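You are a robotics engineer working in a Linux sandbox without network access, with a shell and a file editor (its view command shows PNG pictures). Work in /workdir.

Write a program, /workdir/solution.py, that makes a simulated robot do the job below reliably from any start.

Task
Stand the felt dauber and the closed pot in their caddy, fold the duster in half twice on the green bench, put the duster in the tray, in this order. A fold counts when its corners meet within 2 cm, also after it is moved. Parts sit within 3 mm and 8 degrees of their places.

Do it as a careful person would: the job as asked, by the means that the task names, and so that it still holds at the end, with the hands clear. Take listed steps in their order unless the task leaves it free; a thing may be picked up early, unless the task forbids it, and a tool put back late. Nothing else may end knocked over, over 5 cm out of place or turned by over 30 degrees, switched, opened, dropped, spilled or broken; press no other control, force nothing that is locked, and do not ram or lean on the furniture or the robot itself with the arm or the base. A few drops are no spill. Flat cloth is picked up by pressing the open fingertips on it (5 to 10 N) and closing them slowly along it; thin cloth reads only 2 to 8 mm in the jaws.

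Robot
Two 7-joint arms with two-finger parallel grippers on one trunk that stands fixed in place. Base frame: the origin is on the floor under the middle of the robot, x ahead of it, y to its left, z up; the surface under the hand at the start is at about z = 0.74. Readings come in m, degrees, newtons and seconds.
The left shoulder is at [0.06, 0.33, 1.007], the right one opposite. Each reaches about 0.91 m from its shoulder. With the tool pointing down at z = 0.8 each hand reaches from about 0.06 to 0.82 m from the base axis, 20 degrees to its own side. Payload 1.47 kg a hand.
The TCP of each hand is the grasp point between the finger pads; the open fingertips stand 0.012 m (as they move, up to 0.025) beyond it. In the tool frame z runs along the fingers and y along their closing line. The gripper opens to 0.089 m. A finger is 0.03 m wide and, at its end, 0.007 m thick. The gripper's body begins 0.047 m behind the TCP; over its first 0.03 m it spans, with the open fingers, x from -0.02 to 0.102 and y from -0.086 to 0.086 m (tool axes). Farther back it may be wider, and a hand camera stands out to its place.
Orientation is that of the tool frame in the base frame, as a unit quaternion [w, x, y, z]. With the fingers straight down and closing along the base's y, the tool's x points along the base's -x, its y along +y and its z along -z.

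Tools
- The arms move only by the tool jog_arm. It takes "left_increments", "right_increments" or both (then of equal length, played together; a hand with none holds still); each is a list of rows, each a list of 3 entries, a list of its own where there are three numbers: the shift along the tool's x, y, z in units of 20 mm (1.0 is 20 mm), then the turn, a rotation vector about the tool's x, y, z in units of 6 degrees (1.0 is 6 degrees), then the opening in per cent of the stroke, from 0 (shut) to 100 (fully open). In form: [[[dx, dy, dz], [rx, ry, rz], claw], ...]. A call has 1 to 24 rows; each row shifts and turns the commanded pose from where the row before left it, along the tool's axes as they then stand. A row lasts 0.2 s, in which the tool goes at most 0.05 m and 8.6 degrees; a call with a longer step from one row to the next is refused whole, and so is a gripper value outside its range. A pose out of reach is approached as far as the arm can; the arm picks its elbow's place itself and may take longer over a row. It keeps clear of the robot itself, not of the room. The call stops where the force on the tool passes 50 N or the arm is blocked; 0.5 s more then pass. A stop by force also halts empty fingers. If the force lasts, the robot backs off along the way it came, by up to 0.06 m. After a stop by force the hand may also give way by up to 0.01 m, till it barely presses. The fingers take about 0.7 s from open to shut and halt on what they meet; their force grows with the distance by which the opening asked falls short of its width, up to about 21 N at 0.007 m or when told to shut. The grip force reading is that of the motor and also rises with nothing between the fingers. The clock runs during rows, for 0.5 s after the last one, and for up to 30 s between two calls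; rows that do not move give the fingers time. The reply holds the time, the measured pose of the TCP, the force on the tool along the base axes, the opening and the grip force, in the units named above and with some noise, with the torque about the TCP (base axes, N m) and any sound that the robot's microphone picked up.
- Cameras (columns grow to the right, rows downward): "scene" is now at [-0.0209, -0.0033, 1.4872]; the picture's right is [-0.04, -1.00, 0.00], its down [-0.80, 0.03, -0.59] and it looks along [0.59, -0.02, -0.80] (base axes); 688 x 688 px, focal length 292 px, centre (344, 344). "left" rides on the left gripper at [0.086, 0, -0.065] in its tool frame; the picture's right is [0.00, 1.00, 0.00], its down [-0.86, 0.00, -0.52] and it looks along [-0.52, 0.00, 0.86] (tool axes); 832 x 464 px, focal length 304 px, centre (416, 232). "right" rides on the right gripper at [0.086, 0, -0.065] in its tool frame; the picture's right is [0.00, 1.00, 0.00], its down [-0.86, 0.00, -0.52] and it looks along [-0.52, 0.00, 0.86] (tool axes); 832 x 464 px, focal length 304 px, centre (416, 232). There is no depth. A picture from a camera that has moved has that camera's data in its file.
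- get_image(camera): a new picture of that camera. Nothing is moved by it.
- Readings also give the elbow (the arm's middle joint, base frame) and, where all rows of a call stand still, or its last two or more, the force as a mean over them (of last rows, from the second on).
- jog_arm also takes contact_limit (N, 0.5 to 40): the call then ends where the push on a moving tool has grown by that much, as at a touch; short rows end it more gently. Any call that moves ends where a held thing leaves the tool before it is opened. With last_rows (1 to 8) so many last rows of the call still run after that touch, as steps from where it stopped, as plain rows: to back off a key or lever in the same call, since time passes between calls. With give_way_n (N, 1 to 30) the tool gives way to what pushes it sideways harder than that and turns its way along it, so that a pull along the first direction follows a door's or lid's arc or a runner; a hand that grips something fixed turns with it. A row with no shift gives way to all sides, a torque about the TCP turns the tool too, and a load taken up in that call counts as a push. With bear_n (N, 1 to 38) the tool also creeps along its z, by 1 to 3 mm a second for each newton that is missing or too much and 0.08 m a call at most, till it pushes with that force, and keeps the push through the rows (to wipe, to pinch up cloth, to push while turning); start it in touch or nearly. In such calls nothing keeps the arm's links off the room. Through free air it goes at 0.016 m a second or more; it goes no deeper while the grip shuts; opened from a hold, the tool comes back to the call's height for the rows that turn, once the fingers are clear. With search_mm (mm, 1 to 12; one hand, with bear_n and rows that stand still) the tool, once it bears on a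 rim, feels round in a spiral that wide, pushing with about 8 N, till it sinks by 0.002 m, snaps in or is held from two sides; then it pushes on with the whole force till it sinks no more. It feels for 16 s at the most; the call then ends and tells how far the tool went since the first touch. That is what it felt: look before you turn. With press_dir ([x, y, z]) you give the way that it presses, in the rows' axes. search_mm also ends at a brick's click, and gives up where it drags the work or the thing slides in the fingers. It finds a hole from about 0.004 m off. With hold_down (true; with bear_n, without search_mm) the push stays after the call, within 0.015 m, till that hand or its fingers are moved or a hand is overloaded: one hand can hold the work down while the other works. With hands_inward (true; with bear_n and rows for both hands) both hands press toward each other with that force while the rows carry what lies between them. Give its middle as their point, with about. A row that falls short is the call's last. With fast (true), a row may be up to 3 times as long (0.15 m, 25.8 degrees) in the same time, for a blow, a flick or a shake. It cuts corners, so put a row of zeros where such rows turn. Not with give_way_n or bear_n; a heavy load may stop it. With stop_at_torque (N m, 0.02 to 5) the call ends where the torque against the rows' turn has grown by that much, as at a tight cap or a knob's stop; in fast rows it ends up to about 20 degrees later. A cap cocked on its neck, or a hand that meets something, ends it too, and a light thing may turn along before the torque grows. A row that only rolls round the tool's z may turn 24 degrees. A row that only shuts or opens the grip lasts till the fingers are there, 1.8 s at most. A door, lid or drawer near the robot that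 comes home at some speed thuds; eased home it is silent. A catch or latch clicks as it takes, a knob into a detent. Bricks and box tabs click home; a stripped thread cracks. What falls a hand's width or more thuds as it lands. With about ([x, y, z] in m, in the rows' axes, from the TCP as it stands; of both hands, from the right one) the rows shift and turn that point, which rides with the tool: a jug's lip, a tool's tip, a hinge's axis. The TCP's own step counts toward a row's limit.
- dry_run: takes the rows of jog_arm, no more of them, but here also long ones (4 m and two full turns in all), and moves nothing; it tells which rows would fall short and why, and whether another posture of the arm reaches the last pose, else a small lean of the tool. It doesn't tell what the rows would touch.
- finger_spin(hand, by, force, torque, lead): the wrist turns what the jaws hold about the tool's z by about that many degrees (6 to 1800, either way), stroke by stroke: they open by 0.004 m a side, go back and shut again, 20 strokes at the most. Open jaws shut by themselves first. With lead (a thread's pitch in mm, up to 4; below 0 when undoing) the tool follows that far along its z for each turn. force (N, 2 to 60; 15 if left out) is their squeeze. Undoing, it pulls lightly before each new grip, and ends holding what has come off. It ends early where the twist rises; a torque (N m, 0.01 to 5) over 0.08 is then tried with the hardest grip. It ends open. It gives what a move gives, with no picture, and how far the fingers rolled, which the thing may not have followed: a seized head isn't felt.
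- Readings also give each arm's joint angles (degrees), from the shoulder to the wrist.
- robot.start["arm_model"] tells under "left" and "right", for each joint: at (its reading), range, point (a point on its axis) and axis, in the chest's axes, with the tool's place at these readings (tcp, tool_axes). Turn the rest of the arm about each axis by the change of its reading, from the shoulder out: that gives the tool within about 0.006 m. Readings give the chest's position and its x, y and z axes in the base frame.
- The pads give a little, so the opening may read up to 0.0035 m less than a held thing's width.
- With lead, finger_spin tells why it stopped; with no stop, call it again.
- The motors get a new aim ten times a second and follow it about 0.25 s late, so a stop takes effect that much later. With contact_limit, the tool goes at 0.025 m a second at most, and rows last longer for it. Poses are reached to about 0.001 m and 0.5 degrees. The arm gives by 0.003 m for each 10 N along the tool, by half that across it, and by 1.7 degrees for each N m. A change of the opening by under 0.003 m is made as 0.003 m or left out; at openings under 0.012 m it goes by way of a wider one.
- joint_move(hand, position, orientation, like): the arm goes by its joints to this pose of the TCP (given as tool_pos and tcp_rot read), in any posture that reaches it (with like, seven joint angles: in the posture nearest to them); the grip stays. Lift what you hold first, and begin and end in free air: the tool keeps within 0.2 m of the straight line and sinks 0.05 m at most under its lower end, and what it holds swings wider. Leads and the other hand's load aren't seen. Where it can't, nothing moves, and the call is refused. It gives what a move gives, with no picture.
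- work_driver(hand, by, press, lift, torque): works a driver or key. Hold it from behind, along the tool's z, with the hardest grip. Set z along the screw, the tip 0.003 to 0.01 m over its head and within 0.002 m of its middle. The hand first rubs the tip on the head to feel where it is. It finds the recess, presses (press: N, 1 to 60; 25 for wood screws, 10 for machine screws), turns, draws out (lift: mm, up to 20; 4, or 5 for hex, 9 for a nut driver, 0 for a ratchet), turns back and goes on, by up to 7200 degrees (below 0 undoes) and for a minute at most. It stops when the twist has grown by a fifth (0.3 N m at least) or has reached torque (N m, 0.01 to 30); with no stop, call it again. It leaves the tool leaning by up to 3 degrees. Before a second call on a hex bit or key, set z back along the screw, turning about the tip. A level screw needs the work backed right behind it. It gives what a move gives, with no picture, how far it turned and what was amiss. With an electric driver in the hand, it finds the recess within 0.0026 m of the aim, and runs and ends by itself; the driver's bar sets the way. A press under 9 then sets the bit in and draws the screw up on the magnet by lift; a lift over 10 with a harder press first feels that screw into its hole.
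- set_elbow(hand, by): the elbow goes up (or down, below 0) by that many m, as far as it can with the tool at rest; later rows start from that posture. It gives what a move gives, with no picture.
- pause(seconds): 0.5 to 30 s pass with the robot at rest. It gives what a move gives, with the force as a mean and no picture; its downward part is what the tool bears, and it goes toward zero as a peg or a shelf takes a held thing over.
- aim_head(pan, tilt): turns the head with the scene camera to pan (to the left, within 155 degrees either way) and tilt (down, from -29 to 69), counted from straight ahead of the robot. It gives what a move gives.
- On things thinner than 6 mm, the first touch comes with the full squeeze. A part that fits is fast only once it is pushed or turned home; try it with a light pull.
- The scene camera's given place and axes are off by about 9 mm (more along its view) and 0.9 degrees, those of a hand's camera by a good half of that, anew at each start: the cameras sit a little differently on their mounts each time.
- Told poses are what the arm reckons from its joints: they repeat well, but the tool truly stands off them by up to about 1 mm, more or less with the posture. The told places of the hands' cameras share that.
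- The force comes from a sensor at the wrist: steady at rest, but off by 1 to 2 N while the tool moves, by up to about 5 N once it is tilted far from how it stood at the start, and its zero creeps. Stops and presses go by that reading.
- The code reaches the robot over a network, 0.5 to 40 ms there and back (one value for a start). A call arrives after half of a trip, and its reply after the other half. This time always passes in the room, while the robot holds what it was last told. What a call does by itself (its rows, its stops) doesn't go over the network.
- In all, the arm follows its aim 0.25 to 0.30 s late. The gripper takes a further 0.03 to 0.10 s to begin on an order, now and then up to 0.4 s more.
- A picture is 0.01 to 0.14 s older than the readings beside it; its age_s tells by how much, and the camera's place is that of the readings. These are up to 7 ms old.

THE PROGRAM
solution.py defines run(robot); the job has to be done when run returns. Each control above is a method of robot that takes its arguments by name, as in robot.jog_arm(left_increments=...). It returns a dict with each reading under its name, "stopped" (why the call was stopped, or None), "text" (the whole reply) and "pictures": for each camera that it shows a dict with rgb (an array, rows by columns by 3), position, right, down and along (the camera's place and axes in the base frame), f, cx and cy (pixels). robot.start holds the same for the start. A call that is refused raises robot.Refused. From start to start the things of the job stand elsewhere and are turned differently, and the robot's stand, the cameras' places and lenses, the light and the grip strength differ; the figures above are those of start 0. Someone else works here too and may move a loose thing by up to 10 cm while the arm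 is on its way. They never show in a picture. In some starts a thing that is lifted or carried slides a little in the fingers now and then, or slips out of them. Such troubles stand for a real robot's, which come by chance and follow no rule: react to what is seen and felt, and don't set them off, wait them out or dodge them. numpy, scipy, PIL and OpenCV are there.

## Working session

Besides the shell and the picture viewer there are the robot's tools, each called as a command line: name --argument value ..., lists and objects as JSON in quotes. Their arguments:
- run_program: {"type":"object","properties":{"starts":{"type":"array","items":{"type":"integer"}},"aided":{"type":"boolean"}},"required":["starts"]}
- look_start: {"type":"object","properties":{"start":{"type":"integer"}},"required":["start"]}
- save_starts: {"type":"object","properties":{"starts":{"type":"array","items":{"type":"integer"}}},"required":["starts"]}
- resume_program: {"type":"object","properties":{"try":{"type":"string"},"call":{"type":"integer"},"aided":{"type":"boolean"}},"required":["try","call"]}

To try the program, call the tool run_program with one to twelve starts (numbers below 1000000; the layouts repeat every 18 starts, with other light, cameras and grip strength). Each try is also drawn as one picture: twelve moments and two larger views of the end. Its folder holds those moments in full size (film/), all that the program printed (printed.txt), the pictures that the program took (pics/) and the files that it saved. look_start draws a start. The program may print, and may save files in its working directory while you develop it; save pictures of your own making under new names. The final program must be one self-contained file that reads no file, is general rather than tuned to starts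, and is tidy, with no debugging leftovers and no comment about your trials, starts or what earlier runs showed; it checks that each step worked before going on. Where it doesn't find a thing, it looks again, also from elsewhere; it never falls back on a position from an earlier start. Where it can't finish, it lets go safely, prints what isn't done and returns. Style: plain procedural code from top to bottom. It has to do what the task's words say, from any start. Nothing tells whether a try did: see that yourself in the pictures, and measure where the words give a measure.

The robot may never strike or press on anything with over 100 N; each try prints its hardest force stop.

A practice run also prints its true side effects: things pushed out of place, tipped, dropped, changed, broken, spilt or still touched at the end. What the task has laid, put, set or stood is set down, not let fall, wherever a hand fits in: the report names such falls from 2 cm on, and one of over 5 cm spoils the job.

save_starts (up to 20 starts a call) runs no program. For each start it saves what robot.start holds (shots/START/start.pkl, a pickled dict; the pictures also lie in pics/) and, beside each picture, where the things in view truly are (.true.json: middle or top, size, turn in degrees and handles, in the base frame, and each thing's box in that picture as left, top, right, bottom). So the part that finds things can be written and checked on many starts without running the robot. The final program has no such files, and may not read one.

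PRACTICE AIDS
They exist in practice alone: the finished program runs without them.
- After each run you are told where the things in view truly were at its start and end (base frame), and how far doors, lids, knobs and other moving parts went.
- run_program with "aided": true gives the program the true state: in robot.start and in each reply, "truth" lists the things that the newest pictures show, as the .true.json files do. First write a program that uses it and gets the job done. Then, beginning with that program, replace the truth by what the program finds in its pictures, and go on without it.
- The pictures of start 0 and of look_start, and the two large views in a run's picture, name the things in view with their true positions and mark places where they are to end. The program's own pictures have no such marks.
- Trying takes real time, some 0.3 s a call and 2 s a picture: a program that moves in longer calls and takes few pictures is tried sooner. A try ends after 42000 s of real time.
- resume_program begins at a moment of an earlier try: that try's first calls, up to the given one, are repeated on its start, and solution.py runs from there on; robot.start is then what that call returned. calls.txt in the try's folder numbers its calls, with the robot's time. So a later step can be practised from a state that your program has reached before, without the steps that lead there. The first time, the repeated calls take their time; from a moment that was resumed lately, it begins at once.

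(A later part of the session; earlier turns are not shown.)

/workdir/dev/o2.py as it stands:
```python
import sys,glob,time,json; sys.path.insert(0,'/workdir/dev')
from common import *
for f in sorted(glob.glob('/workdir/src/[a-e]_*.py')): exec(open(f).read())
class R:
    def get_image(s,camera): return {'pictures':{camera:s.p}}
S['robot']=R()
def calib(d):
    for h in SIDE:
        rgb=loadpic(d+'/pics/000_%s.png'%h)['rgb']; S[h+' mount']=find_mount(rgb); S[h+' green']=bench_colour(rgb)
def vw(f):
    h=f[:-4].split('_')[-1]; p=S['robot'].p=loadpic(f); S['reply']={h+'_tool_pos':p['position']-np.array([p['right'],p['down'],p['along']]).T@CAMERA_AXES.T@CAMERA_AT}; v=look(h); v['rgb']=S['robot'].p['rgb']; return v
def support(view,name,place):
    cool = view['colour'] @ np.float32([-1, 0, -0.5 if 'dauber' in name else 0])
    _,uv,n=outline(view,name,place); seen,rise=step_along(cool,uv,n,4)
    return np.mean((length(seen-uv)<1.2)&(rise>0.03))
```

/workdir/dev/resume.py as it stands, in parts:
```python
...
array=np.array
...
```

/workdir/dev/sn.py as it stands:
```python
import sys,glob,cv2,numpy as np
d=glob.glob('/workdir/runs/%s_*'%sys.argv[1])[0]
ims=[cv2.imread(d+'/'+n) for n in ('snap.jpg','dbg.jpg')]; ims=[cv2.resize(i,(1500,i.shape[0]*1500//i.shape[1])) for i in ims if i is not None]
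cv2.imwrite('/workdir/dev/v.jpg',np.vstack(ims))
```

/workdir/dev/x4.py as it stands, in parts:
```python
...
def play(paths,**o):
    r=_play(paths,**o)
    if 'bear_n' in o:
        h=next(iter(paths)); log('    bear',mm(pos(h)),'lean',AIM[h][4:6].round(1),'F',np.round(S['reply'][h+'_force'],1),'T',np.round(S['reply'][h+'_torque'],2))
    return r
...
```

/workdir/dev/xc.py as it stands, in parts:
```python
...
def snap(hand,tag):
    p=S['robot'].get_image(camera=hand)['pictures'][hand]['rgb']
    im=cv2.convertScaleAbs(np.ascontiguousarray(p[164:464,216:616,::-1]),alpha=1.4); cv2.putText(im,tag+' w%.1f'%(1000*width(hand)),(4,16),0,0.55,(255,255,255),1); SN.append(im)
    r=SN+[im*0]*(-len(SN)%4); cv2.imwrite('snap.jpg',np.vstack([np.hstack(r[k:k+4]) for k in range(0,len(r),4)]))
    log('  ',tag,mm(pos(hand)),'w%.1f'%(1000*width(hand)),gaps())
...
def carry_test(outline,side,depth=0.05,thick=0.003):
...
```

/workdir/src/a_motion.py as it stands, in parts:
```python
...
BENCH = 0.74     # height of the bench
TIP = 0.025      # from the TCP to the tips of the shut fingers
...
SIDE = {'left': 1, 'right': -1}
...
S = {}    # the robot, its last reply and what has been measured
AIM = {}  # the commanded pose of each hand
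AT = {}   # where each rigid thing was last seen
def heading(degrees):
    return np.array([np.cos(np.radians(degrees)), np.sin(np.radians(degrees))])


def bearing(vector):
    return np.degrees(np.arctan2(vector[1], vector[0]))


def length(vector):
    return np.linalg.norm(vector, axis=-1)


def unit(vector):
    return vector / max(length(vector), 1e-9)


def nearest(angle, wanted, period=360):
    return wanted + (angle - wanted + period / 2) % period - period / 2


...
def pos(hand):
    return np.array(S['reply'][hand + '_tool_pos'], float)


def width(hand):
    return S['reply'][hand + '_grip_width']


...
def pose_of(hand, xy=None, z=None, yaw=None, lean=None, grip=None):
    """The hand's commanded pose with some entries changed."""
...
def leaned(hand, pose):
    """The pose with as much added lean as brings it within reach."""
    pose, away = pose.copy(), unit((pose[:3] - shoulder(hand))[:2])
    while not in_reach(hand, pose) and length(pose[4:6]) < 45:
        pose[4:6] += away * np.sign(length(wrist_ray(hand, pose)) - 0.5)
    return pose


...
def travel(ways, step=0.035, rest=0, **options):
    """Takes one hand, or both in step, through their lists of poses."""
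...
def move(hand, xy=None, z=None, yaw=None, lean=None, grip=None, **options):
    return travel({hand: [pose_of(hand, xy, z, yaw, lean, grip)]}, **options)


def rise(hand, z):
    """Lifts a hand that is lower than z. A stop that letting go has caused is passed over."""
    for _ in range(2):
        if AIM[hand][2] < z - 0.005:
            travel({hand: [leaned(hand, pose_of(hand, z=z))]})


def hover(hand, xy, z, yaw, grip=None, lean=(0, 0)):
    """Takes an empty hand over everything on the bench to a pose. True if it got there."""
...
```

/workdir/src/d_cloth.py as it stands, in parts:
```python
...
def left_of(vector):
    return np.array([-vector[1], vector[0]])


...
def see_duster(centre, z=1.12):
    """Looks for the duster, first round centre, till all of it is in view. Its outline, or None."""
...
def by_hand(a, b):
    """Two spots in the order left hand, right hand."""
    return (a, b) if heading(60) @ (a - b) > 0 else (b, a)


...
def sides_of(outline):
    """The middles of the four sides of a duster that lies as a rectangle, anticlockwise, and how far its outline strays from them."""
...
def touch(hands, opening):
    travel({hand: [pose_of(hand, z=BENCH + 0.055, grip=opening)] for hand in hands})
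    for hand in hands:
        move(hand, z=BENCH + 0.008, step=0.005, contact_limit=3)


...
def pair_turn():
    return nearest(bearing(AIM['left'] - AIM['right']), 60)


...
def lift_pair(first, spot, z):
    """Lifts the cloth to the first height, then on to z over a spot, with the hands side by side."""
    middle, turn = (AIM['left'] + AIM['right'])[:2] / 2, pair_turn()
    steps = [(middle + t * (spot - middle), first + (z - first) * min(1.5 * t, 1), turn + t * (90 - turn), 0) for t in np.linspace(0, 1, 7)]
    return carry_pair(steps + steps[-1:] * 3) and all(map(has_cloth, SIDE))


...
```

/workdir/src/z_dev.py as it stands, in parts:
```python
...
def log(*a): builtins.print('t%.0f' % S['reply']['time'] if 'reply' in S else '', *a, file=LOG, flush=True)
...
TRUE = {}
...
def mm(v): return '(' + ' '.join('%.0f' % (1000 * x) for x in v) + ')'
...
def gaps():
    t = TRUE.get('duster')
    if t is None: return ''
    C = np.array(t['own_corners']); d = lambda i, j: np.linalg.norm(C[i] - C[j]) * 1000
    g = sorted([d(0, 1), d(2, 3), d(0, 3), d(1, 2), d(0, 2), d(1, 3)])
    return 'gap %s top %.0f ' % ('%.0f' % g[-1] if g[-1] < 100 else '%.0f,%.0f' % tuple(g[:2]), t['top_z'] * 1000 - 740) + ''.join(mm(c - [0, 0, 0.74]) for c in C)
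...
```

```bash
cd /workdir/dev; cat xc.py > x6.py; cat >> x6.py <<'EOF'
def top_pinch(hand,spot,along,opening,force,rows=7):
    hover(hand,spot,0.85,nearest(bearing(along)+90,180*SIDE[hand],180),opening)
    touch([hand],opening)
    play({hand:[AIM[hand]]*3},bear_n=force); z=pos(hand)[2]
    play({hand: [pose_of(hand, grip=opening * share) for share in np.r_[1, np.linspace(1, 0, rows), 0, 0]]}, bear_n=force)
    log('force',force,'z',mm([z,pos(hand)[2]]),'F',np.round(S['reply'][hand+'_force']))
def experiment():
    o=see_duster(S['patch']); m=sides_of(o)[0]; k=np.argmax(length(m[:2]-m[2:])); a,b=sorted(m[k::2],key=lambda p:p[1]); w=unit(b-a)
    for s,f in ((0,30),(0.085,20),(-0.085,14)):
        top_pinch('left',(a+b)/2+s*w,w,60,f); snap('left','pinched')
        move('left',z=0.8,step=0.01,rest=1); snap('left','up')
        move('left',z=0.768,step=0.01); move('left',grip=60,rest=1); rise('left',0.82); snap('left','off')
    see_duster(S['patch'])
EOF
python3 resume.py 037_start22 6 x6.py
```

```text
['210 413.1 s get_image\n']
```

resume_program --try "037_start22" --call 210 --aided true

```text
start 22: the program ran to its end; ended at 502 s after 46 calls; force stops 0; side effects: none; picture: runs/042_start22/film.png
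truly, at the start (base frame, m): caddy middle [0.517, -0.281, 0.748], turned -90.0 degrees; turned pot middle [0.507, -0.072, 0.759], turned 168.0 degrees; turned lid middle [0.422, -0.22, 0.756], turned -19.0 degrees; felt dauber middle [0.38, -0.343, 0.767], turned 67.0 degrees; duster middle [0.518, 0.072, 0.76], its own corners [[0.546, 0.123, 0.741], [0.608, 0.043, 0.754], [0.413, 0.011, 0.741], [0.496, 0.153, 0.742]], 26% lying open; green bench top [0.69, -0.37, 0.74], turned 180.0 degrees; tray top [0.699, -0.223, 0.745], turned -75.0 degrees; maple pillar middle [0.462, -0.423, 0.822], turned -90.0 degrees; maple pillar middle [0.462, -0.471, 0.822], turned -90.0 degrees; maple pillar middle [0.462, -0.519, 0.822], turned -90.0 degrees; red candle middle [0.408, -0.423, 0.78], turned -90.0 degrees; red candle middle [0.408, -0.471, 0.78], turned -90.0 degrees; maple pillar middle [0.462, -0.567, 0.822], turned -90.0 degrees; red candle middle [0.408, -0.519, 0.78], turned -90.0 degrees; pillar rack middle [0.435, -0.495, 0.752], turned -90.0 degrees; vane wheel middle [0.628, -0.48, 0.763], turned -90.0 degrees
truly, at the end (base frame, m): caddy middle [0.519, -0.281, 0.748], turned -90.0 degrees; turned pot middle [0.519, -0.253, 0.763], turned 168.0 degrees; turned lid middle [0.519, -0.253, 0.79], turned -19.0 degrees; felt dauber middle [0.519, -0.324, 0.771], turned 67.0 degrees; duster middle [0.458, 0.088, 0.745], its own corners [[0.522, -0.051, 0.741], [0.521, -0.041, 0.745], [0.528, 0.218, 0.751], [0.531, 0.218, 0.741]], 43% lying open; green bench top [0.69, -0.37, 0.74], turned 180.0 degrees; tray top [0.699, -0.223, 0.745], turned -75.0 degrees; maple pillar middle [0.462, -0.567, 0.822], turned -90.0 degrees; maple pillar middle [0.462, -0.519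, 0.822], turned -90.0 degrees; maple pillar middle [0.462, -0.471, 0.822], turned -90.0 degrees; maple pillar middle [0.462, -0.423, 0.822], turned -90.0 degrees; red candle middle [0.408, -0.567, 0.78], turned -90.0 degrees; red candle middle [0.408, -0.519, 0.78], turned -90.0 degrees; turned tree middle [0.408, -0.646, 0.783], turned -90.0 degrees; red candle middle [0.408, -0.471, 0.78], turned -90.0 degrees; turned tree middle [0.408, -0.693, 0.783], turned -90.0 degrees
```

```bash
cd /workdir/dev; cat ../runs/042*/log.txt | cut -c1-170; python3 sn.py 042
```

```text
t415 T A0.52 158x318 s4 gap 8,14 top 13 (523 -75 1)(528 -66 11)(527 241 9)(526 240 1)
t456 force 30 z (756 721) F [ 0.  3. 26.]
t456    pinched (457 81 721) w91.3 gap 9,15 top 23 (523 -65 1)(527 -51 6)(528 221 10)(527 222 1)
t456   STOP jog_arm stopped in row 7 (left hand): the held thing left the tool; the commanded pose is now the measured one
t458    up (454 88 772) w11.5 gap 9,19 top 25 (520 -56 1)(526 -38 3)(529 225 10)(527 226 1)
t462    off (453 88 820) w53.3 gap 10,18 top 22 (521 -56 1)(526 -39 4)(528 222 11)(527 225 1)
t473 force 20 z (763 767) F [ 1.  3. 19.]
t473    pinched (458 172 767) w11.2 gap 7,19 top 28 (520 -57 1)(526 -39 4)(529 211 8)(527 212 1)
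t474    up (454 172 791) w10.8 gap 11,19 top 41 (520 -57 1)(526 -39 4)(519 215 10)(525 213 1)
t479    off (453 173 810) w53.6 gap 10,19 top 26 (520 -57 1)(526 -39 4)(528 219 11)(531 218 1)
t490 force 14 z (763 767) F [ 1. -2. 15.]
t490    pinched (452 -2 767) w12.1 gap 10,17 top 30 (514 -48 1)(508 -43 16)(529 218 11)(531 218 1)
t492    up (450 2 792) w11.5 gap 10,17 top 42 (517 -49 1)(508 -37 8)(528 218 11)(531 218 1)
t496    off (451 3 811) w53.3 gap 10,11 top 26 (522 -51 1)(521 -41 5)(528 218 11)(531 218 1)
t502 T A0.44 159x266 s9 gap 10,11 top 26 (522 -51 1)(521 -41 5)(528 218 11)(531 218 1)
```

View /workdir/dev/v.jpg

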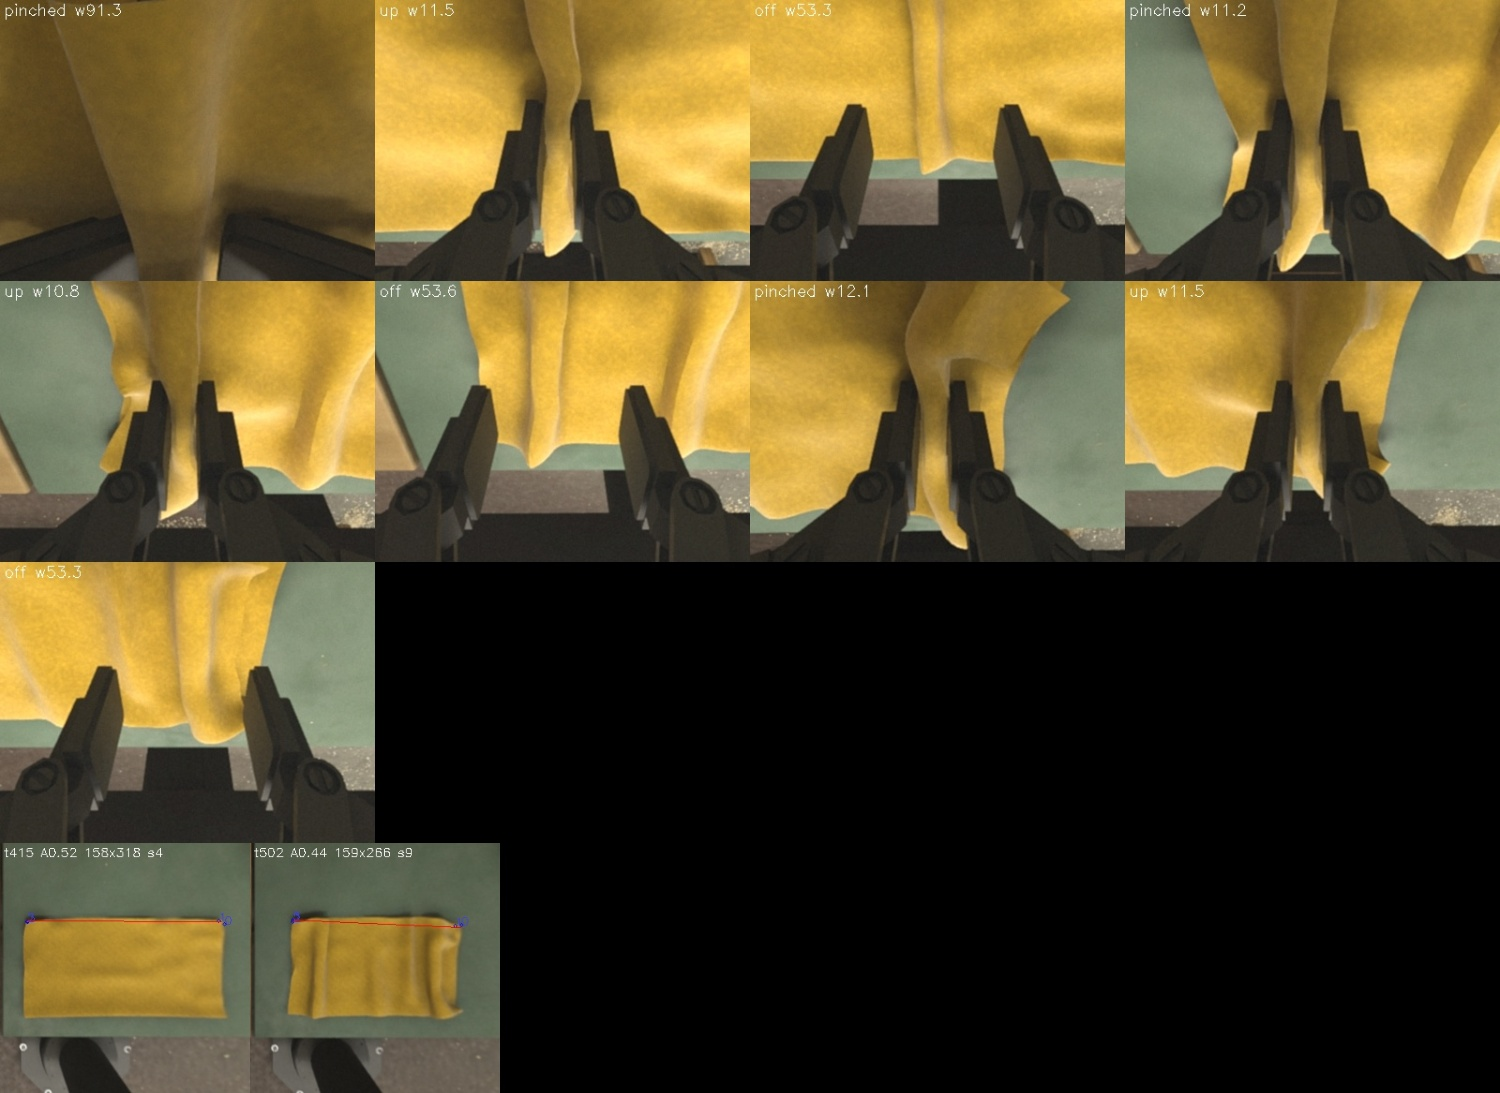

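```bash
cd /workdir/dev; cat xc.py > x7.py; cat >> x7.py <<'EOF'
def top_pinch(hand,spot,along,opening,force,rows=7):
    hover(hand,spot,0.85,nearest(bearing(along)+90,180*SIDE[hand],180),opening)
    touch([hand],opening)
    play({hand:[AIM[hand]]*3},bear_n=force); z=pos(hand)[2]
    play({hand: [pose_of(hand, grip=opening * share) for share in np.r_[1, np.linspace(1, 0, rows), 0, 0]]}, bear_n=force)
    log('force',force,'z',mm([z,pos(hand)[2]]),'F',np.round(S['reply'][hand+'_force']))
def hang_fold(o,force,opening=60,hand='left',shift=0):
    m=sides_of(o)[0]; k=np.argmax(length(m[:2]-m[2:])); a,b=sorted(m[k::2],key=lambda p:p[1]); w=unit(a-b); c=(a+b)/2+shift*left_of(w)
    top_pinch(hand,c,w,opening,force); snap(hand,'pinched')
    move(hand,z=0.84,step=0.015,rest=1); snap(hand,'half')
    move(hand,z=0.935,step=0.015,rest=1); snap(hand,'up')
    end=c+0.07*w
    move(hand,end-0.22*w,step=0.02,rest=2); snap(hand,'back')
    slope = ((-0.21, 0.905), (-0.17, 0.885), (-0.12, 0.85), (-0.06, 0.8), (-0.02, 0.777), (0, 0.774))
    travel({hand:[pose_of(hand,end+s*w,z) for s,z in slope]},0.02); snap(hand,'laid')
    move(hand,grip=30,rest=1); snap(hand,'open')
    travel({hand:[pose_of(hand,end+s*w,z) for s,z in ((0,0.778),(0.04,0.785),(0.04,0.86))]},0.02); snap(hand,'off')
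    return see_duster(c,0.97)
def experiment():
    hang_fold(see_duster(S['patch']),15)
EOF
python3 resume.py 037_start22 6 x7.py
```

```text
['210 413.1 s get_image\n']
```

resume_program --try "037_start22" --call 210 --aided true

```text
start 22: the program ran to its end; ended at 453 s after 26 calls; force stops 0; side effects: none; picture: runs/043_start22/film.png
truly, at the start (base frame, m): caddy middle [0.517, -0.281, 0.748], turned -90.0 degrees; turned pot middle [0.507, -0.072, 0.759], turned 168.0 degrees; turned lid middle [0.422, -0.22, 0.756], turned -19.0 degrees; felt dauber middle [0.38, -0.343, 0.767], turned 67.0 degrees; duster middle [0.518, 0.072, 0.76], its own corners [[0.546, 0.123, 0.741], [0.608, 0.043, 0.754], [0.413, 0.011, 0.741], [0.496, 0.153, 0.742]], 26% lying open; green bench top [0.69, -0.37, 0.74], turned 180.0 degrees; tray top [0.699, -0.223, 0.745], turned -75.0 degrees; maple pillar middle [0.462, -0.423, 0.822], turned -90.0 degrees; maple pillar middle [0.462, -0.471, 0.822], turned -90.0 degrees; maple pillar middle [0.462, -0.519, 0.822], turned -90.0 degrees; red candle middle [0.408, -0.423, 0.78], turned -90.0 degrees; red candle middle [0.408, -0.471, 0.78], turned -90.0 degrees; maple pillar middle [0.462, -0.567, 0.822], turned -90.0 degrees; red candle middle [0.408, -0.519, 0.78], turned -90.0 degrees; pillar rack middle [0.435, -0.495, 0.752], turned -90.0 degrees; vane wheel middle [0.628, -0.48, 0.763], turned -90.0 degrees
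truly, at the end (base frame, m): caddy middle [0.519, -0.281, 0.748], turned -90.0 degrees; turned pot middle [0.519, -0.253, 0.763], turned 168.0 degrees; turned lid middle [0.519, -0.253, 0.79], turned -19.0 degrees; felt dauber middle [0.519, -0.324, 0.771], turned 67.0 degrees; duster middle [0.447, 0.08, 0.746], its own corners [[0.511, 0.135, 0.744], [0.506, 0.128, 0.74], [0.521, 0.154, 0.754], [0.514, 0.157, 0.741]], 25% lying open; green bench top [0.69, -0.37, 0.74], turned 180.0 degrees; tray top [0.699, -0.223, 0.745], turned -75.0 degrees; maple pillar middle [0.462, -0.567, 0.822], turned -90.0 degrees; maple pillar middle [0.462, -0.519, 0.822], turned -90.0 degrees; maple pillar middle [0.462, -0.471, 0.822], turned -90.0 degrees; maple pillar middle [0.462, -0.423, 0.822], turned -90.0 degrees; red candle middle [0.408, -0.567, 0.78], turned -90.0 degrees; red candle middle [0.408, -0.519, 0.78], turned -90.0 degrees; turned tree middle [0.408, -0.646, 0.783], turned -90.0 degrees; red candle middle [0.408, -0.471, 0.78], turned -90.0 degrees; turned tree middle [0.408, -0.693, 0.783], turned -90.0 degrees
```

```bash
cd /workdir/dev; cat ../runs/043*/log.txt | cut -c1-170; python3 sn.py 043
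```

```text
t415 T A0.52 158x318 s4 gap 8,14 top 13 (523 -75 1)(528 -66 11)(527 241 9)(526 240 1)
t433 force 15 z (764 766) F [ 0.  1. 16.]
t433    pinched (456 85 766) w4.0 gap 9,13 top 28 (523 -60 1)(528 -51 9)(530 221 10)(529 220 1)
t435    half (454 87 833) w4.0 gap 6,13 top 84 (524 -24 1)(529 -15 9)(532 190 7)(531 189 1)
t437    up (454 86 928) w4.0 gap 46 top 178 (521 87 15)(515 75 19)(517 120 27)(520 94 17)
t439    back (453 238 929) w4.0 gap 47 top 178 (520 235 15)(514 225 20)(518 271 27)(519 246 17)
t444    laid (451 18 769) w3.6 gap 34 top 28 (512 135 4)(507 128 0)(522 155 13)(515 157 1)
t446    open (451 17 771) w26.5 gap 34 top 25 (511 136 4)(506 128 0)(521 155 13)(514 158 1)
t448    off (452 -21 852) w26.5 gap 33 top 25 (511 135 4)(506 128 0)(521 154 14)(514 157 1)
t453 T A0.27 162x162 s5 gap 33 top 25 (511 135 4)(506 128 0)(521 154 14)(514 157 1)
```

View /workdir/dev/v.jpg

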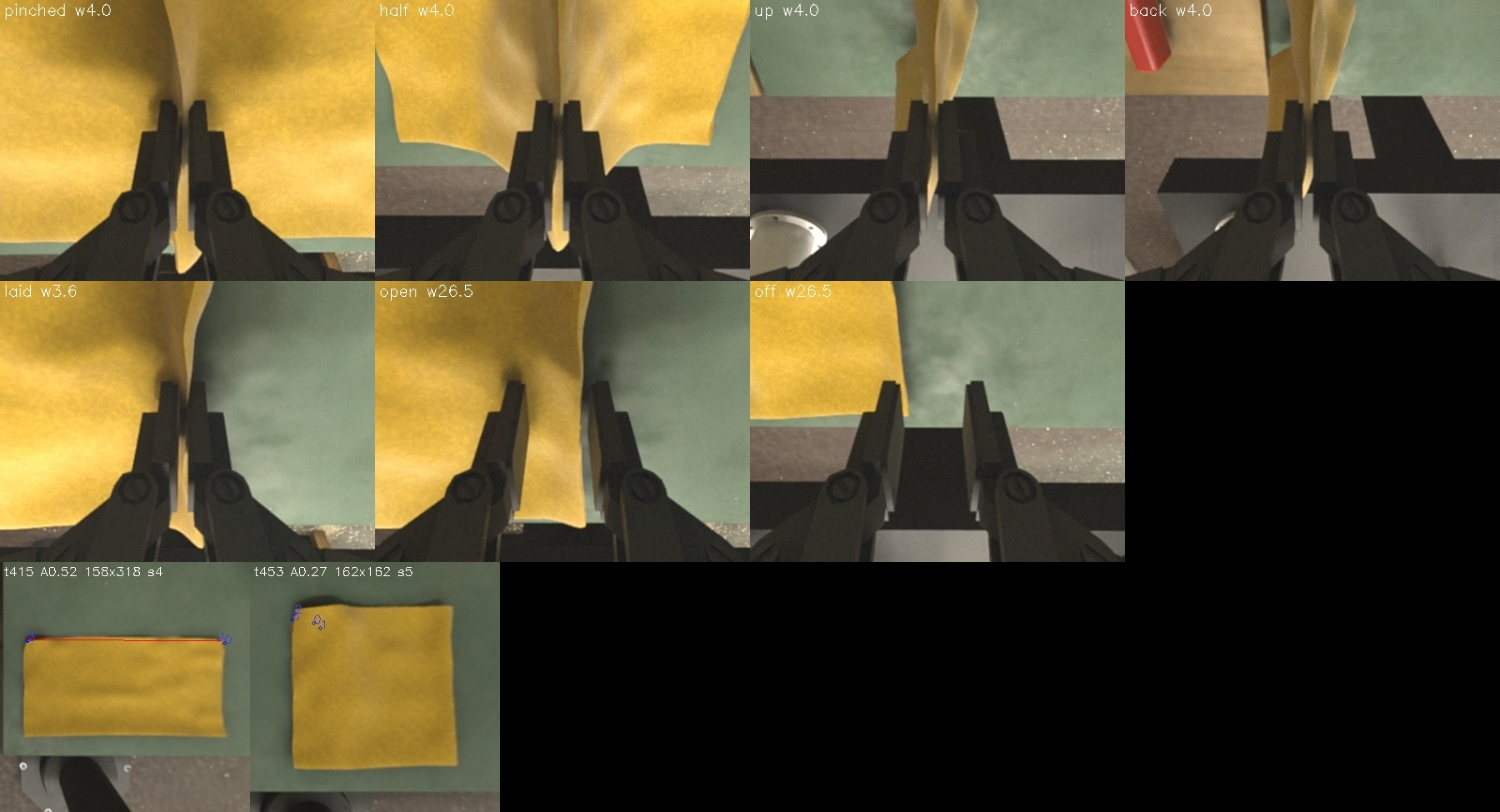

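```bash
cd /workdir/dev; sed -n '/^def top_pinch/,/^def hang_fold/p' x7.py | head -n -1 >> xc.py; cat xc.py > x8.py; cat >> x8.py <<'EOF'
def rel(hand,w,tag):
    C=np.array(TRUE['duster']['own_corners']); p=pos(hand)
    log('   ',tag,'s%.0f z%.0f'%(1000*p[:2]@w,1000*p[2]-765),'w%.1f'%(1000*width(hand)),gaps().split(' top')[0],' '.join(mm([(c-p)[:2]@w,(c-p)[:2]@left_of(w),c[2]-0.74]) for c in C))
def experiment():
    hand='left'; o=see_duster(S['patch'])
    m=sides_of(o)[0]; k=np.argmax(length(m[:2]-m[2:])); a,b=sorted(m[k::2],key=lambda p:p[1]); w=unit(a-b); c=(a+b)/2
    top_pinch(hand,c,w,60,15)
    old=((-0.21, 0.905), (-0.17, 0.885), (-0.12, 0.85), (-0.06, 0.8), (-0.02, 0.777), (0, 0.774),(0.04,0.774),(0.08,0.774))
    new=((-0.2, 0.905),(-0.16,0.895), (-0.12, 0.875), (-0.08,0.85),(-0.04, 0.815), (0, 0.785), (0.03, 0.775),(0.07,0.774))
    for name,sg,slope in (('old',1,old),('old rev',-1,old),('new',1,new),('new rev',-1,new)):
        v=sg*w; end=c+0.06*v
        move(hand,z=0.935,step=0.015,rest=1); move(hand,end-0.24*v,step=0.02,rest=2); rel(hand,v,name)
        for i in range(0,8,2):
            travel({hand:[pose_of(hand,end+s*v,z) for s,z in slope[i:i+2]]},0.02); rel(hand,v,'')
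        move(hand,end-0.05*v,0.9,step=0.02)
EOF
python3 resume.py 037_start22 6 x8.py
```

```text
['210 413.1 s get_image\n']
```

resume_program --try "037_start22" --call 210 --aided true

```text
start 22: the program ran to its end; ended at 488 s after 37 calls; force stops 0; side effects: wx cloth is still touched; picture: runs/044_start22/film.png
truly, at the start (base frame, m): caddy middle [0.517, -0.281, 0.748], turned -90.0 degrees; turned pot middle [0.507, -0.072, 0.759], turned 168.0 degrees; turned lid middle [0.422, -0.22, 0.756], turned -19.0 degrees; felt dauber middle [0.38, -0.343, 0.767], turned 67.0 degrees; duster middle [0.518, 0.072, 0.76], its own corners [[0.546, 0.123, 0.741], [0.608, 0.043, 0.754], [0.413, 0.011, 0.741], [0.496, 0.153, 0.742]], 26% lying open; green bench top [0.69, -0.37, 0.74], turned 180.0 degrees; tray top [0.699, -0.223, 0.745], turned -75.0 degrees; maple pillar middle [0.462, -0.423, 0.822], turned -90.0 degrees; maple pillar middle [0.462, -0.471, 0.822], turned -90.0 degrees; maple pillar middle [0.462, -0.519, 0.822], turned -90.0 degrees; red candle middle [0.408, -0.423, 0.78], turned -90.0 degrees; red candle middle [0.408, -0.471, 0.78], turned -90.0 degrees; maple pillar middle [0.462, -0.567, 0.822], turned -90.0 degrees; red candle middle [0.408, -0.519, 0.78], turned -90.0 degrees; pillar rack middle [0.435, -0.495, 0.752], turned -90.0 degrees; vane wheel middle [0.628, -0.48, 0.763], turned -90.0 degrees
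truly, at the end (base frame, m): caddy middle [0.519, -0.281, 0.748], turned -90.0 degrees; turned pot middle [0.519, -0.253, 0.763], turned 168.0 degrees; turned lid middle [0.519, -0.253, 0.79], turned -19.0 degrees; felt dauber middle [0.519, -0.324, 0.771], turned 67.0 degrees; duster middle [0.448, 0.099, 0.803], its own corners [[0.524, 0.074, 0.741], [0.517, 0.072, 0.741], [0.521, 0.086, 0.741], [0.513, 0.073, 0.741]], 8% lying open; green bench top [0.69, -0.37, 0.74], turned 180.0 degrees; tray top [0.699, -0.223, 0.745], turned -75.0 degrees; maple pillar middle [0.462, -0.567, 0.822], turned -90.0 degrees; maple pillar middle [0.462, -0.519, 0.822], turned -90.0 degrees; maple pillar middle [0.462, -0.471, 0.822], turned -90.0 degrees; maple pillar middle [0.462, -0.423, 0.822], turned -90.0 degrees; red candle middle [0.408, -0.567, 0.78], turned -90.0 degrees; red candle middle [0.408, -0.519, 0.78], turned -90.0 degrees; turned tree middle [0.408, -0.646, 0.783], turned -90.0 degrees; red candle middle [0.408, -0.471, 0.78], turned -90.0 degrees; turned tree middle [0.408, -0.693, 0.783], turned -90.0 degrees
```

```bash
cd /workdir/dev; cat ../runs/044*/log.txt | cut -c1-170
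```

```text
t415 T A0.52 158x318 s4 gap 8,14 top 13 (523 -75 1)(528 -66 11)(527 241 9)(526 240 1)
t432 force 15 z (763 766) F [ 1.  1. 14.]
t438     old s-271 z164 w3.6 gap 50 (3 67 16) (14 60 22) (-35 55 29) (-8 65 17)
t440      s-201 z114 w3.6 gap 56 (-44 69 1) (-13 65 1) (-68 63 13) (-48 65 1)
t442      s-91 z28 w3.6 gap 22 (-137 68 1) (-119 68 1) (-136 73 7) (-141 65 1)
t444      s-31 z5 w3.6 gap 17 (-144 64 1) (-130 65 1) (-141 69 9) (-147 61 1)
t445      s49 z4 w3.6 gap 18 (-145 59 1) (-131 60 1) (-142 64 8) (-148 55 1)
t452     old rev s-90 z162 w2.9 gap 40 (-3 -67 17) (-10 -59 20) (29 -64 26) (7 -61 16)
t454      s-19 z113 w2.9 gap 48 (-54 -69 0) (-75 -64 4) (-27 -67 1) (-46 -62 0)
t456      s91 z29 w2.9 gap 23 (-136 -73 1) (-137 -65 4) (-116 -74 1) (-130 -65 1)
t457      s151 z3 w3.2 gap 16 (-145 -71 1) (-146 -64 5) (-133 -73 1) (-145 -63 2)
t459      s231 z4 w3.2 gap 16 (-144 -70 1) (-145 -63 5) (-133 -72 1) (-145 -63 2)
t465     new s-271 z165 w2.9 gap 31 (6 69 19) (9 62 21) (-21 69 26) (-8 62 18)
t467      s-191 z124 w2.9 gap 23 (-35 71 2) (-21 65 1) (-42 74 2) (-43 62 1)
t469      s-111 z79 w2.9 gap 20 (-96 73 1) (-83 70 1) (-103 70 2) (-102 65 1)
t471      s-31 z14 w3.2 gap 17 (-138 70 1) (-128 69 1) (-142 66 4) (-144 62 1)
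t472      s39 z6 w3.6 gap 14 (-143 71 1) (-133 70 1) (-143 68 5) (-146 64 1)
t479     new rev s-90 z163 w2.9 gap 29 (-3 -70 18) (-9 -62 18) (19 -68 24) (6 -60 16)
t480      s-10 z123 w2.9 gap 25 (-55 -73 1) (-56 -67 1) (-31 -71 1) (-52 -61 1)
t482      s70 z79 w2.9 gap 19 (-101 -75 1) (-104 -69 4) (-85 -72 1) (-100 -63 1)
t484      s150 z15 w3.2 gap 17 (-140 -75 1) (-142 -68 5) (-126 -72 1) (-139 -64 2)
t485      s221 z4 w3.2 gap 15 (-144 -72 1) (-145 -65 6) (-134 -70 1) (-146 -61 2)
```

```bash
cd /workdir/dev; cat >> xc.py <<'EOF'
def rel(hand,w,tag):
    C=np.array(TRUE['duster']['own_corners']); p=pos(hand)
    log('   ',tag,'s%.0f z%.0f'%(1000*p[:2]@w,1000*p[2]-765),'w%.1f'%(1000*width(hand)),gaps().split(' top')[0],' '.join(mm([(c-p)[:2]@w,(c-p)[:2]@left_of(w),c[2]-0.74]) for c in C))
def tips_at(hand,xy,height,way,lean,yaw=None,grip=None):
    return leaned(hand,pose_of(hand,xy+TIP*np.sin(np.radians(lean))*way,BENCH+height+TIP*np.cos(np.radians(lean)),yaw,-lean*way,grip))
EOF
cat xc.py > x9.py; cat >> x9.py <<'EOF'
def experiment():
    hand='left'; o=see_duster(S['patch'])
    m=sides_of(o)[0]; k=np.argmax(length(m[:2]-m[2:])); a,b=sorted(m[k::2],key=lambda p:p[1]); w=unit(a-b); c=(a+b)/2
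    top_pinch(hand,c,w,60,15); rel(hand,w,'pinched')
    v=heading(180); end=S['patch']+0.12*v
    move(hand,z=0.935,step=0.015,rest=1); move(hand,end-0.27*v,yaw=270,step=0.02,rest=2); rel(hand,v,'hung')
    slope=((-0.24,0.14,0),(-0.2,0.13,5),(-0.16,0.11,10),(-0.12,0.085,15),(-0.08,0.05,22),(-0.04,0.02,30),(0,0.009,30))
    travel({hand:[tips_at(hand,end+s*v,h,v,l) for s,h,l in slope]},0.02); rel(hand,v,'laid'); snap(hand,'laid')
    move(hand,grip=25,rest=1); rel(hand,v,'open'); snap(hand,'open')
    travel({hand:[tips_at(hand,end+s*v,h,v,l) for s,h,l in ((0.03,0.025,30),(0.04,0.09,10))]},0.02); rel(hand,v,'off'); snap(hand,'off')
    o=see_duster(end-0.06*v,0.97)
    way=carry_test(o,-v); rel('right',way,'tray')
    see_duster(AT['tray'][:2],0.97)
EOF
python3 resume.py 037_start22 6 x9.py
```

```text
['210 413.1 s get_image\n']
```

resume_program --try "037_start22" --call 210 --aided true

```text
start 22: the program ran to its end; ended at 493 s after 45 calls; force stops 0; side effects: none; picture: runs/045_start22/film.png
truly, at the start (base frame, m): caddy middle [0.517, -0.281, 0.748], turned -90.0 degrees; turned pot middle [0.507, -0.072, 0.759], turned 168.0 degrees; turned lid middle [0.422, -0.22, 0.756], turned -19.0 degrees; felt dauber middle [0.38, -0.343, 0.767], turned 67.0 degrees; duster middle [0.518, 0.072, 0.76], its own corners [[0.546, 0.123, 0.741], [0.608, 0.043, 0.754], [0.413, 0.011, 0.741], [0.496, 0.153, 0.742]], 26% lying open; green bench top [0.69, -0.37, 0.74], turned 180.0 degrees; tray top [0.699, -0.223, 0.745], turned -75.0 degrees; maple pillar middle [0.462, -0.423, 0.822], turned -90.0 degrees; maple pillar middle [0.462, -0.471, 0.822], turned -90.0 degrees; maple pillar middle [0.462, -0.519, 0.822], turned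 -90.0 degrees; red candle middle [0.408, -0.423, 0.78], turned -90.0 degrees; red candle middle [0.408, -0.471, 0.78], turned -90.0 degrees; maple pillar middle [0.462, -0.567, 0.822], turned -90.0 degrees; red candle middle [0.408, -0.519, 0.78], turned -90.0 degrees; pillar rack middle [0.435, -0.495, 0.752], turned -90.0 degrees; vane wheel middle [0.628, -0.48, 0.763], turned -90.0 degrees
truly, at the end (base frame, m): caddy middle [0.519, -0.281, 0.748], turned -90.0 degrees; turned pot middle [0.519, -0.253, 0.763], turned 168.0 degrees; turned lid middle [0.519, -0.253, 0.79], turned -19.0 degrees; felt dauber middle [0.519, -0.324, 0.771], turned 67.0 degrees; duster middle [0.702, -0.248, 0.751], its own corners [[0.608, -0.2, 0.746], [0.63, -0.201, 0.756], [0.611, -0.196, 0.746], [0.619, -0.192, 0.749]], 25% lying open; green bench top [0.69, -0.37, 0.74], turned 180.0 degrees; tray top [0.699, -0.223, 0.745], turned -75.0 degrees; tray middle [0.699, -0.223, 0.755], turned -75.0 degrees; postal carton back bottom flap middle [0.441, 0.6, 0.751], turned to 0.0 degrees (shut 90.0, open 0.0); postal carton back wall middle [0.53, 0.6, 0.751], turned to 178.0 degrees (shut 90.0, open 0.0); maple pillar middle [0.462, -0.423, 0.822], turned -90.0 degrees; vane wheel middle [0.628, -0.48, 0.763], turned -90.0 degrees; red tape gun middle [0.554, 0.4, 0.769], turned 0.0 degrees; postal carton back top flap middle [0.619, 0.6, 0.751], turned to 0.0 degrees (shut 90.0, open 0.0); postal carton front bottom flap middle [0.441, 0.75, 0.742], turned to 0.0 degrees (shut 90.0, open 0.0); postal carton left bottom flap middle [0.445, 0.78, 0.748], turned to 0.0 degrees (shut 90.0, open 0.0)
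truly, parts that move: postal carton back bottom flap turns from 90 (shut) to 0 (open) degrees: 0 at the start, 0 to 0 on the way, 0 at the end; postal carton right bottom flap turns from 90 (shut) to 0 (open) degrees: -0 at the start, -0 to -0 on the way, -0 at the end; postal carton back wall turns from 90 (shut) to 0 (open) degrees: 178 at the start, 178 to 178 on the way, 178 at the end; postal carton back top flap turns from 90 (shut) to 0 (open) degrees: 0 at the start, 0 to 0 on the way, 0 at the end; postal carton front bottom flap turns from 90 (shut) to 0 (open) degrees: 0 at the start, 0 to 0 on the way, 0 at the end; postal carton left bottom flap turns from 90 (shut) to 0 (open) degrees: 0 at the start, 0 to 0 on the way, 0 at the end; postal carton left wall turns from 90 (shut) to 0 (open) degrees: 2 at the start, 2 to 2 on the way, 2 at the end; postal carton left top flap turns from 90 (shut) to 0 (open) degrees: 0 at the start, 0 to 0 on the way, 0 at the end
```

```bash
cd /workdir/dev; cat ../runs/045*/log.txt | cut -c1-170; python3 sn.py 045
```

```text
t415 T A0.52 158x318 s4 gap 8,14 top 13 (523 -75 1)(528 -66 11)(527 241 9)(526 240 1)
t432 force 15 z (763 766) F [-0. -1. 14.]
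t432     pinched s-86 z1 w2.9 gap 9,16 (145 57 1) (132 60 9) (-136 73 10) (-136 72 1)
t439     hung s-677 z161 w2.3 gap 51 (-18 -42 10) (-26 -29 21) (22 -47 17) (-2 -40 9)
t445     laid s-395 z-0 w2.9 gap 35 (-166 -49 1) (-159 -17 8) (-156 -51 1) (-165 -44 1)
t445    laid (395 90 765) w2.9 gap 35 top 42 (561 139 1)(554 107 8)(551 141 1)(560 134 1)
t447     open s-395 z0 w22.0 gap 34 (-168 -47 1) (-161 -17 7) (-157 -50 1) (-166 -42 1)
t447    open (395 91 765) w22.0 gap 34 top 31 (563 138 1)(556 108 7)(552 141 1)(561 133 1)
t448     off s-362 z82 w22.0 gap 32 (-201 -48 1) (-194 -20 9) (-191 -51 1) (-200 -43 1)
t448    off (362 90 846) w22.0 gap 32 top 26 (563 138 1)(555 110 9)(552 141 1)(561 133 1)
t451 T A0.26 159x161 s4 gap 32 top 26 (563 138 1)(555 110 9)(552 141 1)(561 133 1)
t472    pinched (441 86 767) w8.5 gap 31 top 36 (573 143 1)(561 116 7)(559 146 1)(570 138 1)
t473    up (452 82 795) w2.9 gap 29 top 64 (567 141 1)(557 116 8)(557 144 1)(566 137 1)
t476    hung (481 77 946) w2.9 gap 63 top 215 (506 134 52)(512 109 68)(460 135 45)(486 128 46)
t484    laid (716 -284 780) w3.6 gap 26 top 47 (609 -194 6)(632 -196 18)(611 -188 6)(621 -185 9)
t486    open (717 -284 781) w22.0 gap 23 top 47 (608 -200 6)(629 -201 16)(611 -196 6)(619 -193 9)
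t487    off (714 -285 814) w22.0 gap 24 top 35 (608 -200 6)(630 -201 16)(611 -196 6)(619 -192 9)
t487     tray s457 z49 w22.0 gap 24 (-109 -81 6) (-102 -60 16) (-112 -77 6) (-114 -68 9)
t493 T A0.28 162x167 s14 gap 24 top 35 (608 -200 6)(630 -201 16)(611 -196 6)(619 -192 9)
```

View /workdir/dev/v.jpg

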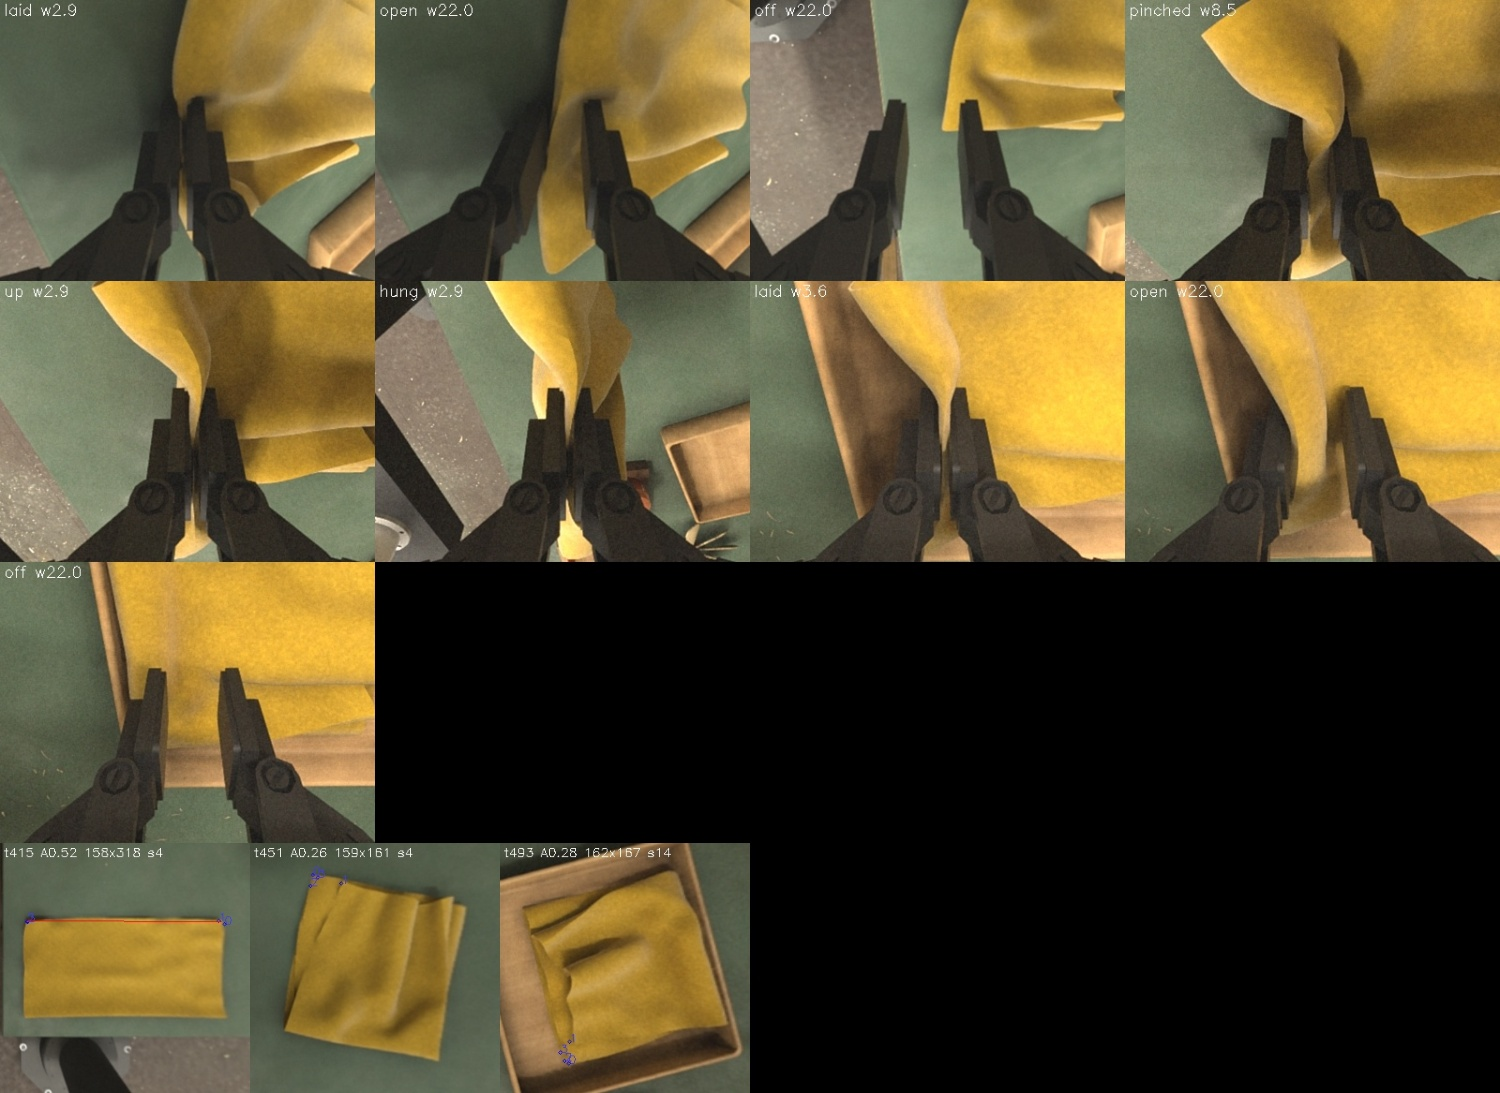

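```bash
cd /workdir/dev; cat >> xc.py <<'EOF'
def pinch(hands, opening, force=7):
    touch(hands, opening)
    play({hand:[AIM[hand]]*3 for hand in hands},bear_n=force)
    play({hand: [pose_of(hand, grip=opening * share) for share in np.r_[1, np.linspace(1, 0, 8), 0, 0]] for hand in hands}, bear_n=force)
    log('  pinch',[(mm(pos(h)),np.round(S['reply'][h+'_force'][2]),round(1000*width(h),1)) for h in hands])
    return all(map(has_cloth, hands))
def take_pair(a, b, opening, force):
    a, b = by_hand(a, b)
    turn = nearest(bearing(a - b), 60)
    there = (hover('left', a, 0.85, turn + 180, opening) and hover('right', b - [0, 0.15], 0.85, turn - 180, opening)
             and hover('right', b, 0.85, AIM['right'][3]))
    return there and pinch(SIDE, opening, force)
def lay_pair(end,v,span,steps,grip=0):
    now=pair_turn()
    return travel({h:[tips_at(h,end+s*v+[0,sd*span/2],z,v,l,AIM[h][3]+90-now,grip) for s,z,l in steps] for h,sd in SIDE.items()},0.02)
def ws(): return ' w'+'/'.join('%.1f'%(1000*width(h)) for h in SIDE)
def fold2(o,opening=70,force=15,inset=0.027,lean=30):
    m=sides_of(o)[0]; k=np.argmin(length(m[:2]-m[2:])); a,b=m[k::2]; u=unit(b-a)
    take_pair(a+inset*u,b-inset*u,opening,force); snap('left','pinched'+ws())
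    v=heading(180); end=S['patch']+0.12*v
    lift_pair(0.93,end-0.26*v,0.93); rel('left',v,'hung'+ws()); snap('left','hung')
    span=length((pos('left')-pos('right'))[:2])
    slope=((-0.24,0.135,0),(-0.2,0.125,5),(-0.16,0.105,10),(-0.12,0.08,15),(-0.08,0.05,22),(-0.04,0.022,30),(0,0.012,30))
    lay_pair(end,v,span,[(s,z,l*lean/30) for s,z,l in slope]); rel('left',v,'laid'+ws()); snap('left','laid')
    for _ in range(2):
        if lay_pair(end,v,span,[(0,0.012,lean)]*3+[(0.035,0.025,lean),(0.045,0.09,lean/3)],25): break
    rel('left',v,'off'); snap('left','off')
    return see_duster(end-0.06*v,0.97),v
EOF
cat xc.py > x9.py; cat >> x9.py <<'EOF'
def experiment():
    o,v=fold2(see_duster(S['patch']))
    way=carry_test(o,-v); rel('right',way,'tray')
    see_duster(AT['tray'][:2],0.97)
EOF
python3 resume.py 037_start22 6 x9.py
```

```text
['210 413.1 s get_image\n']
```

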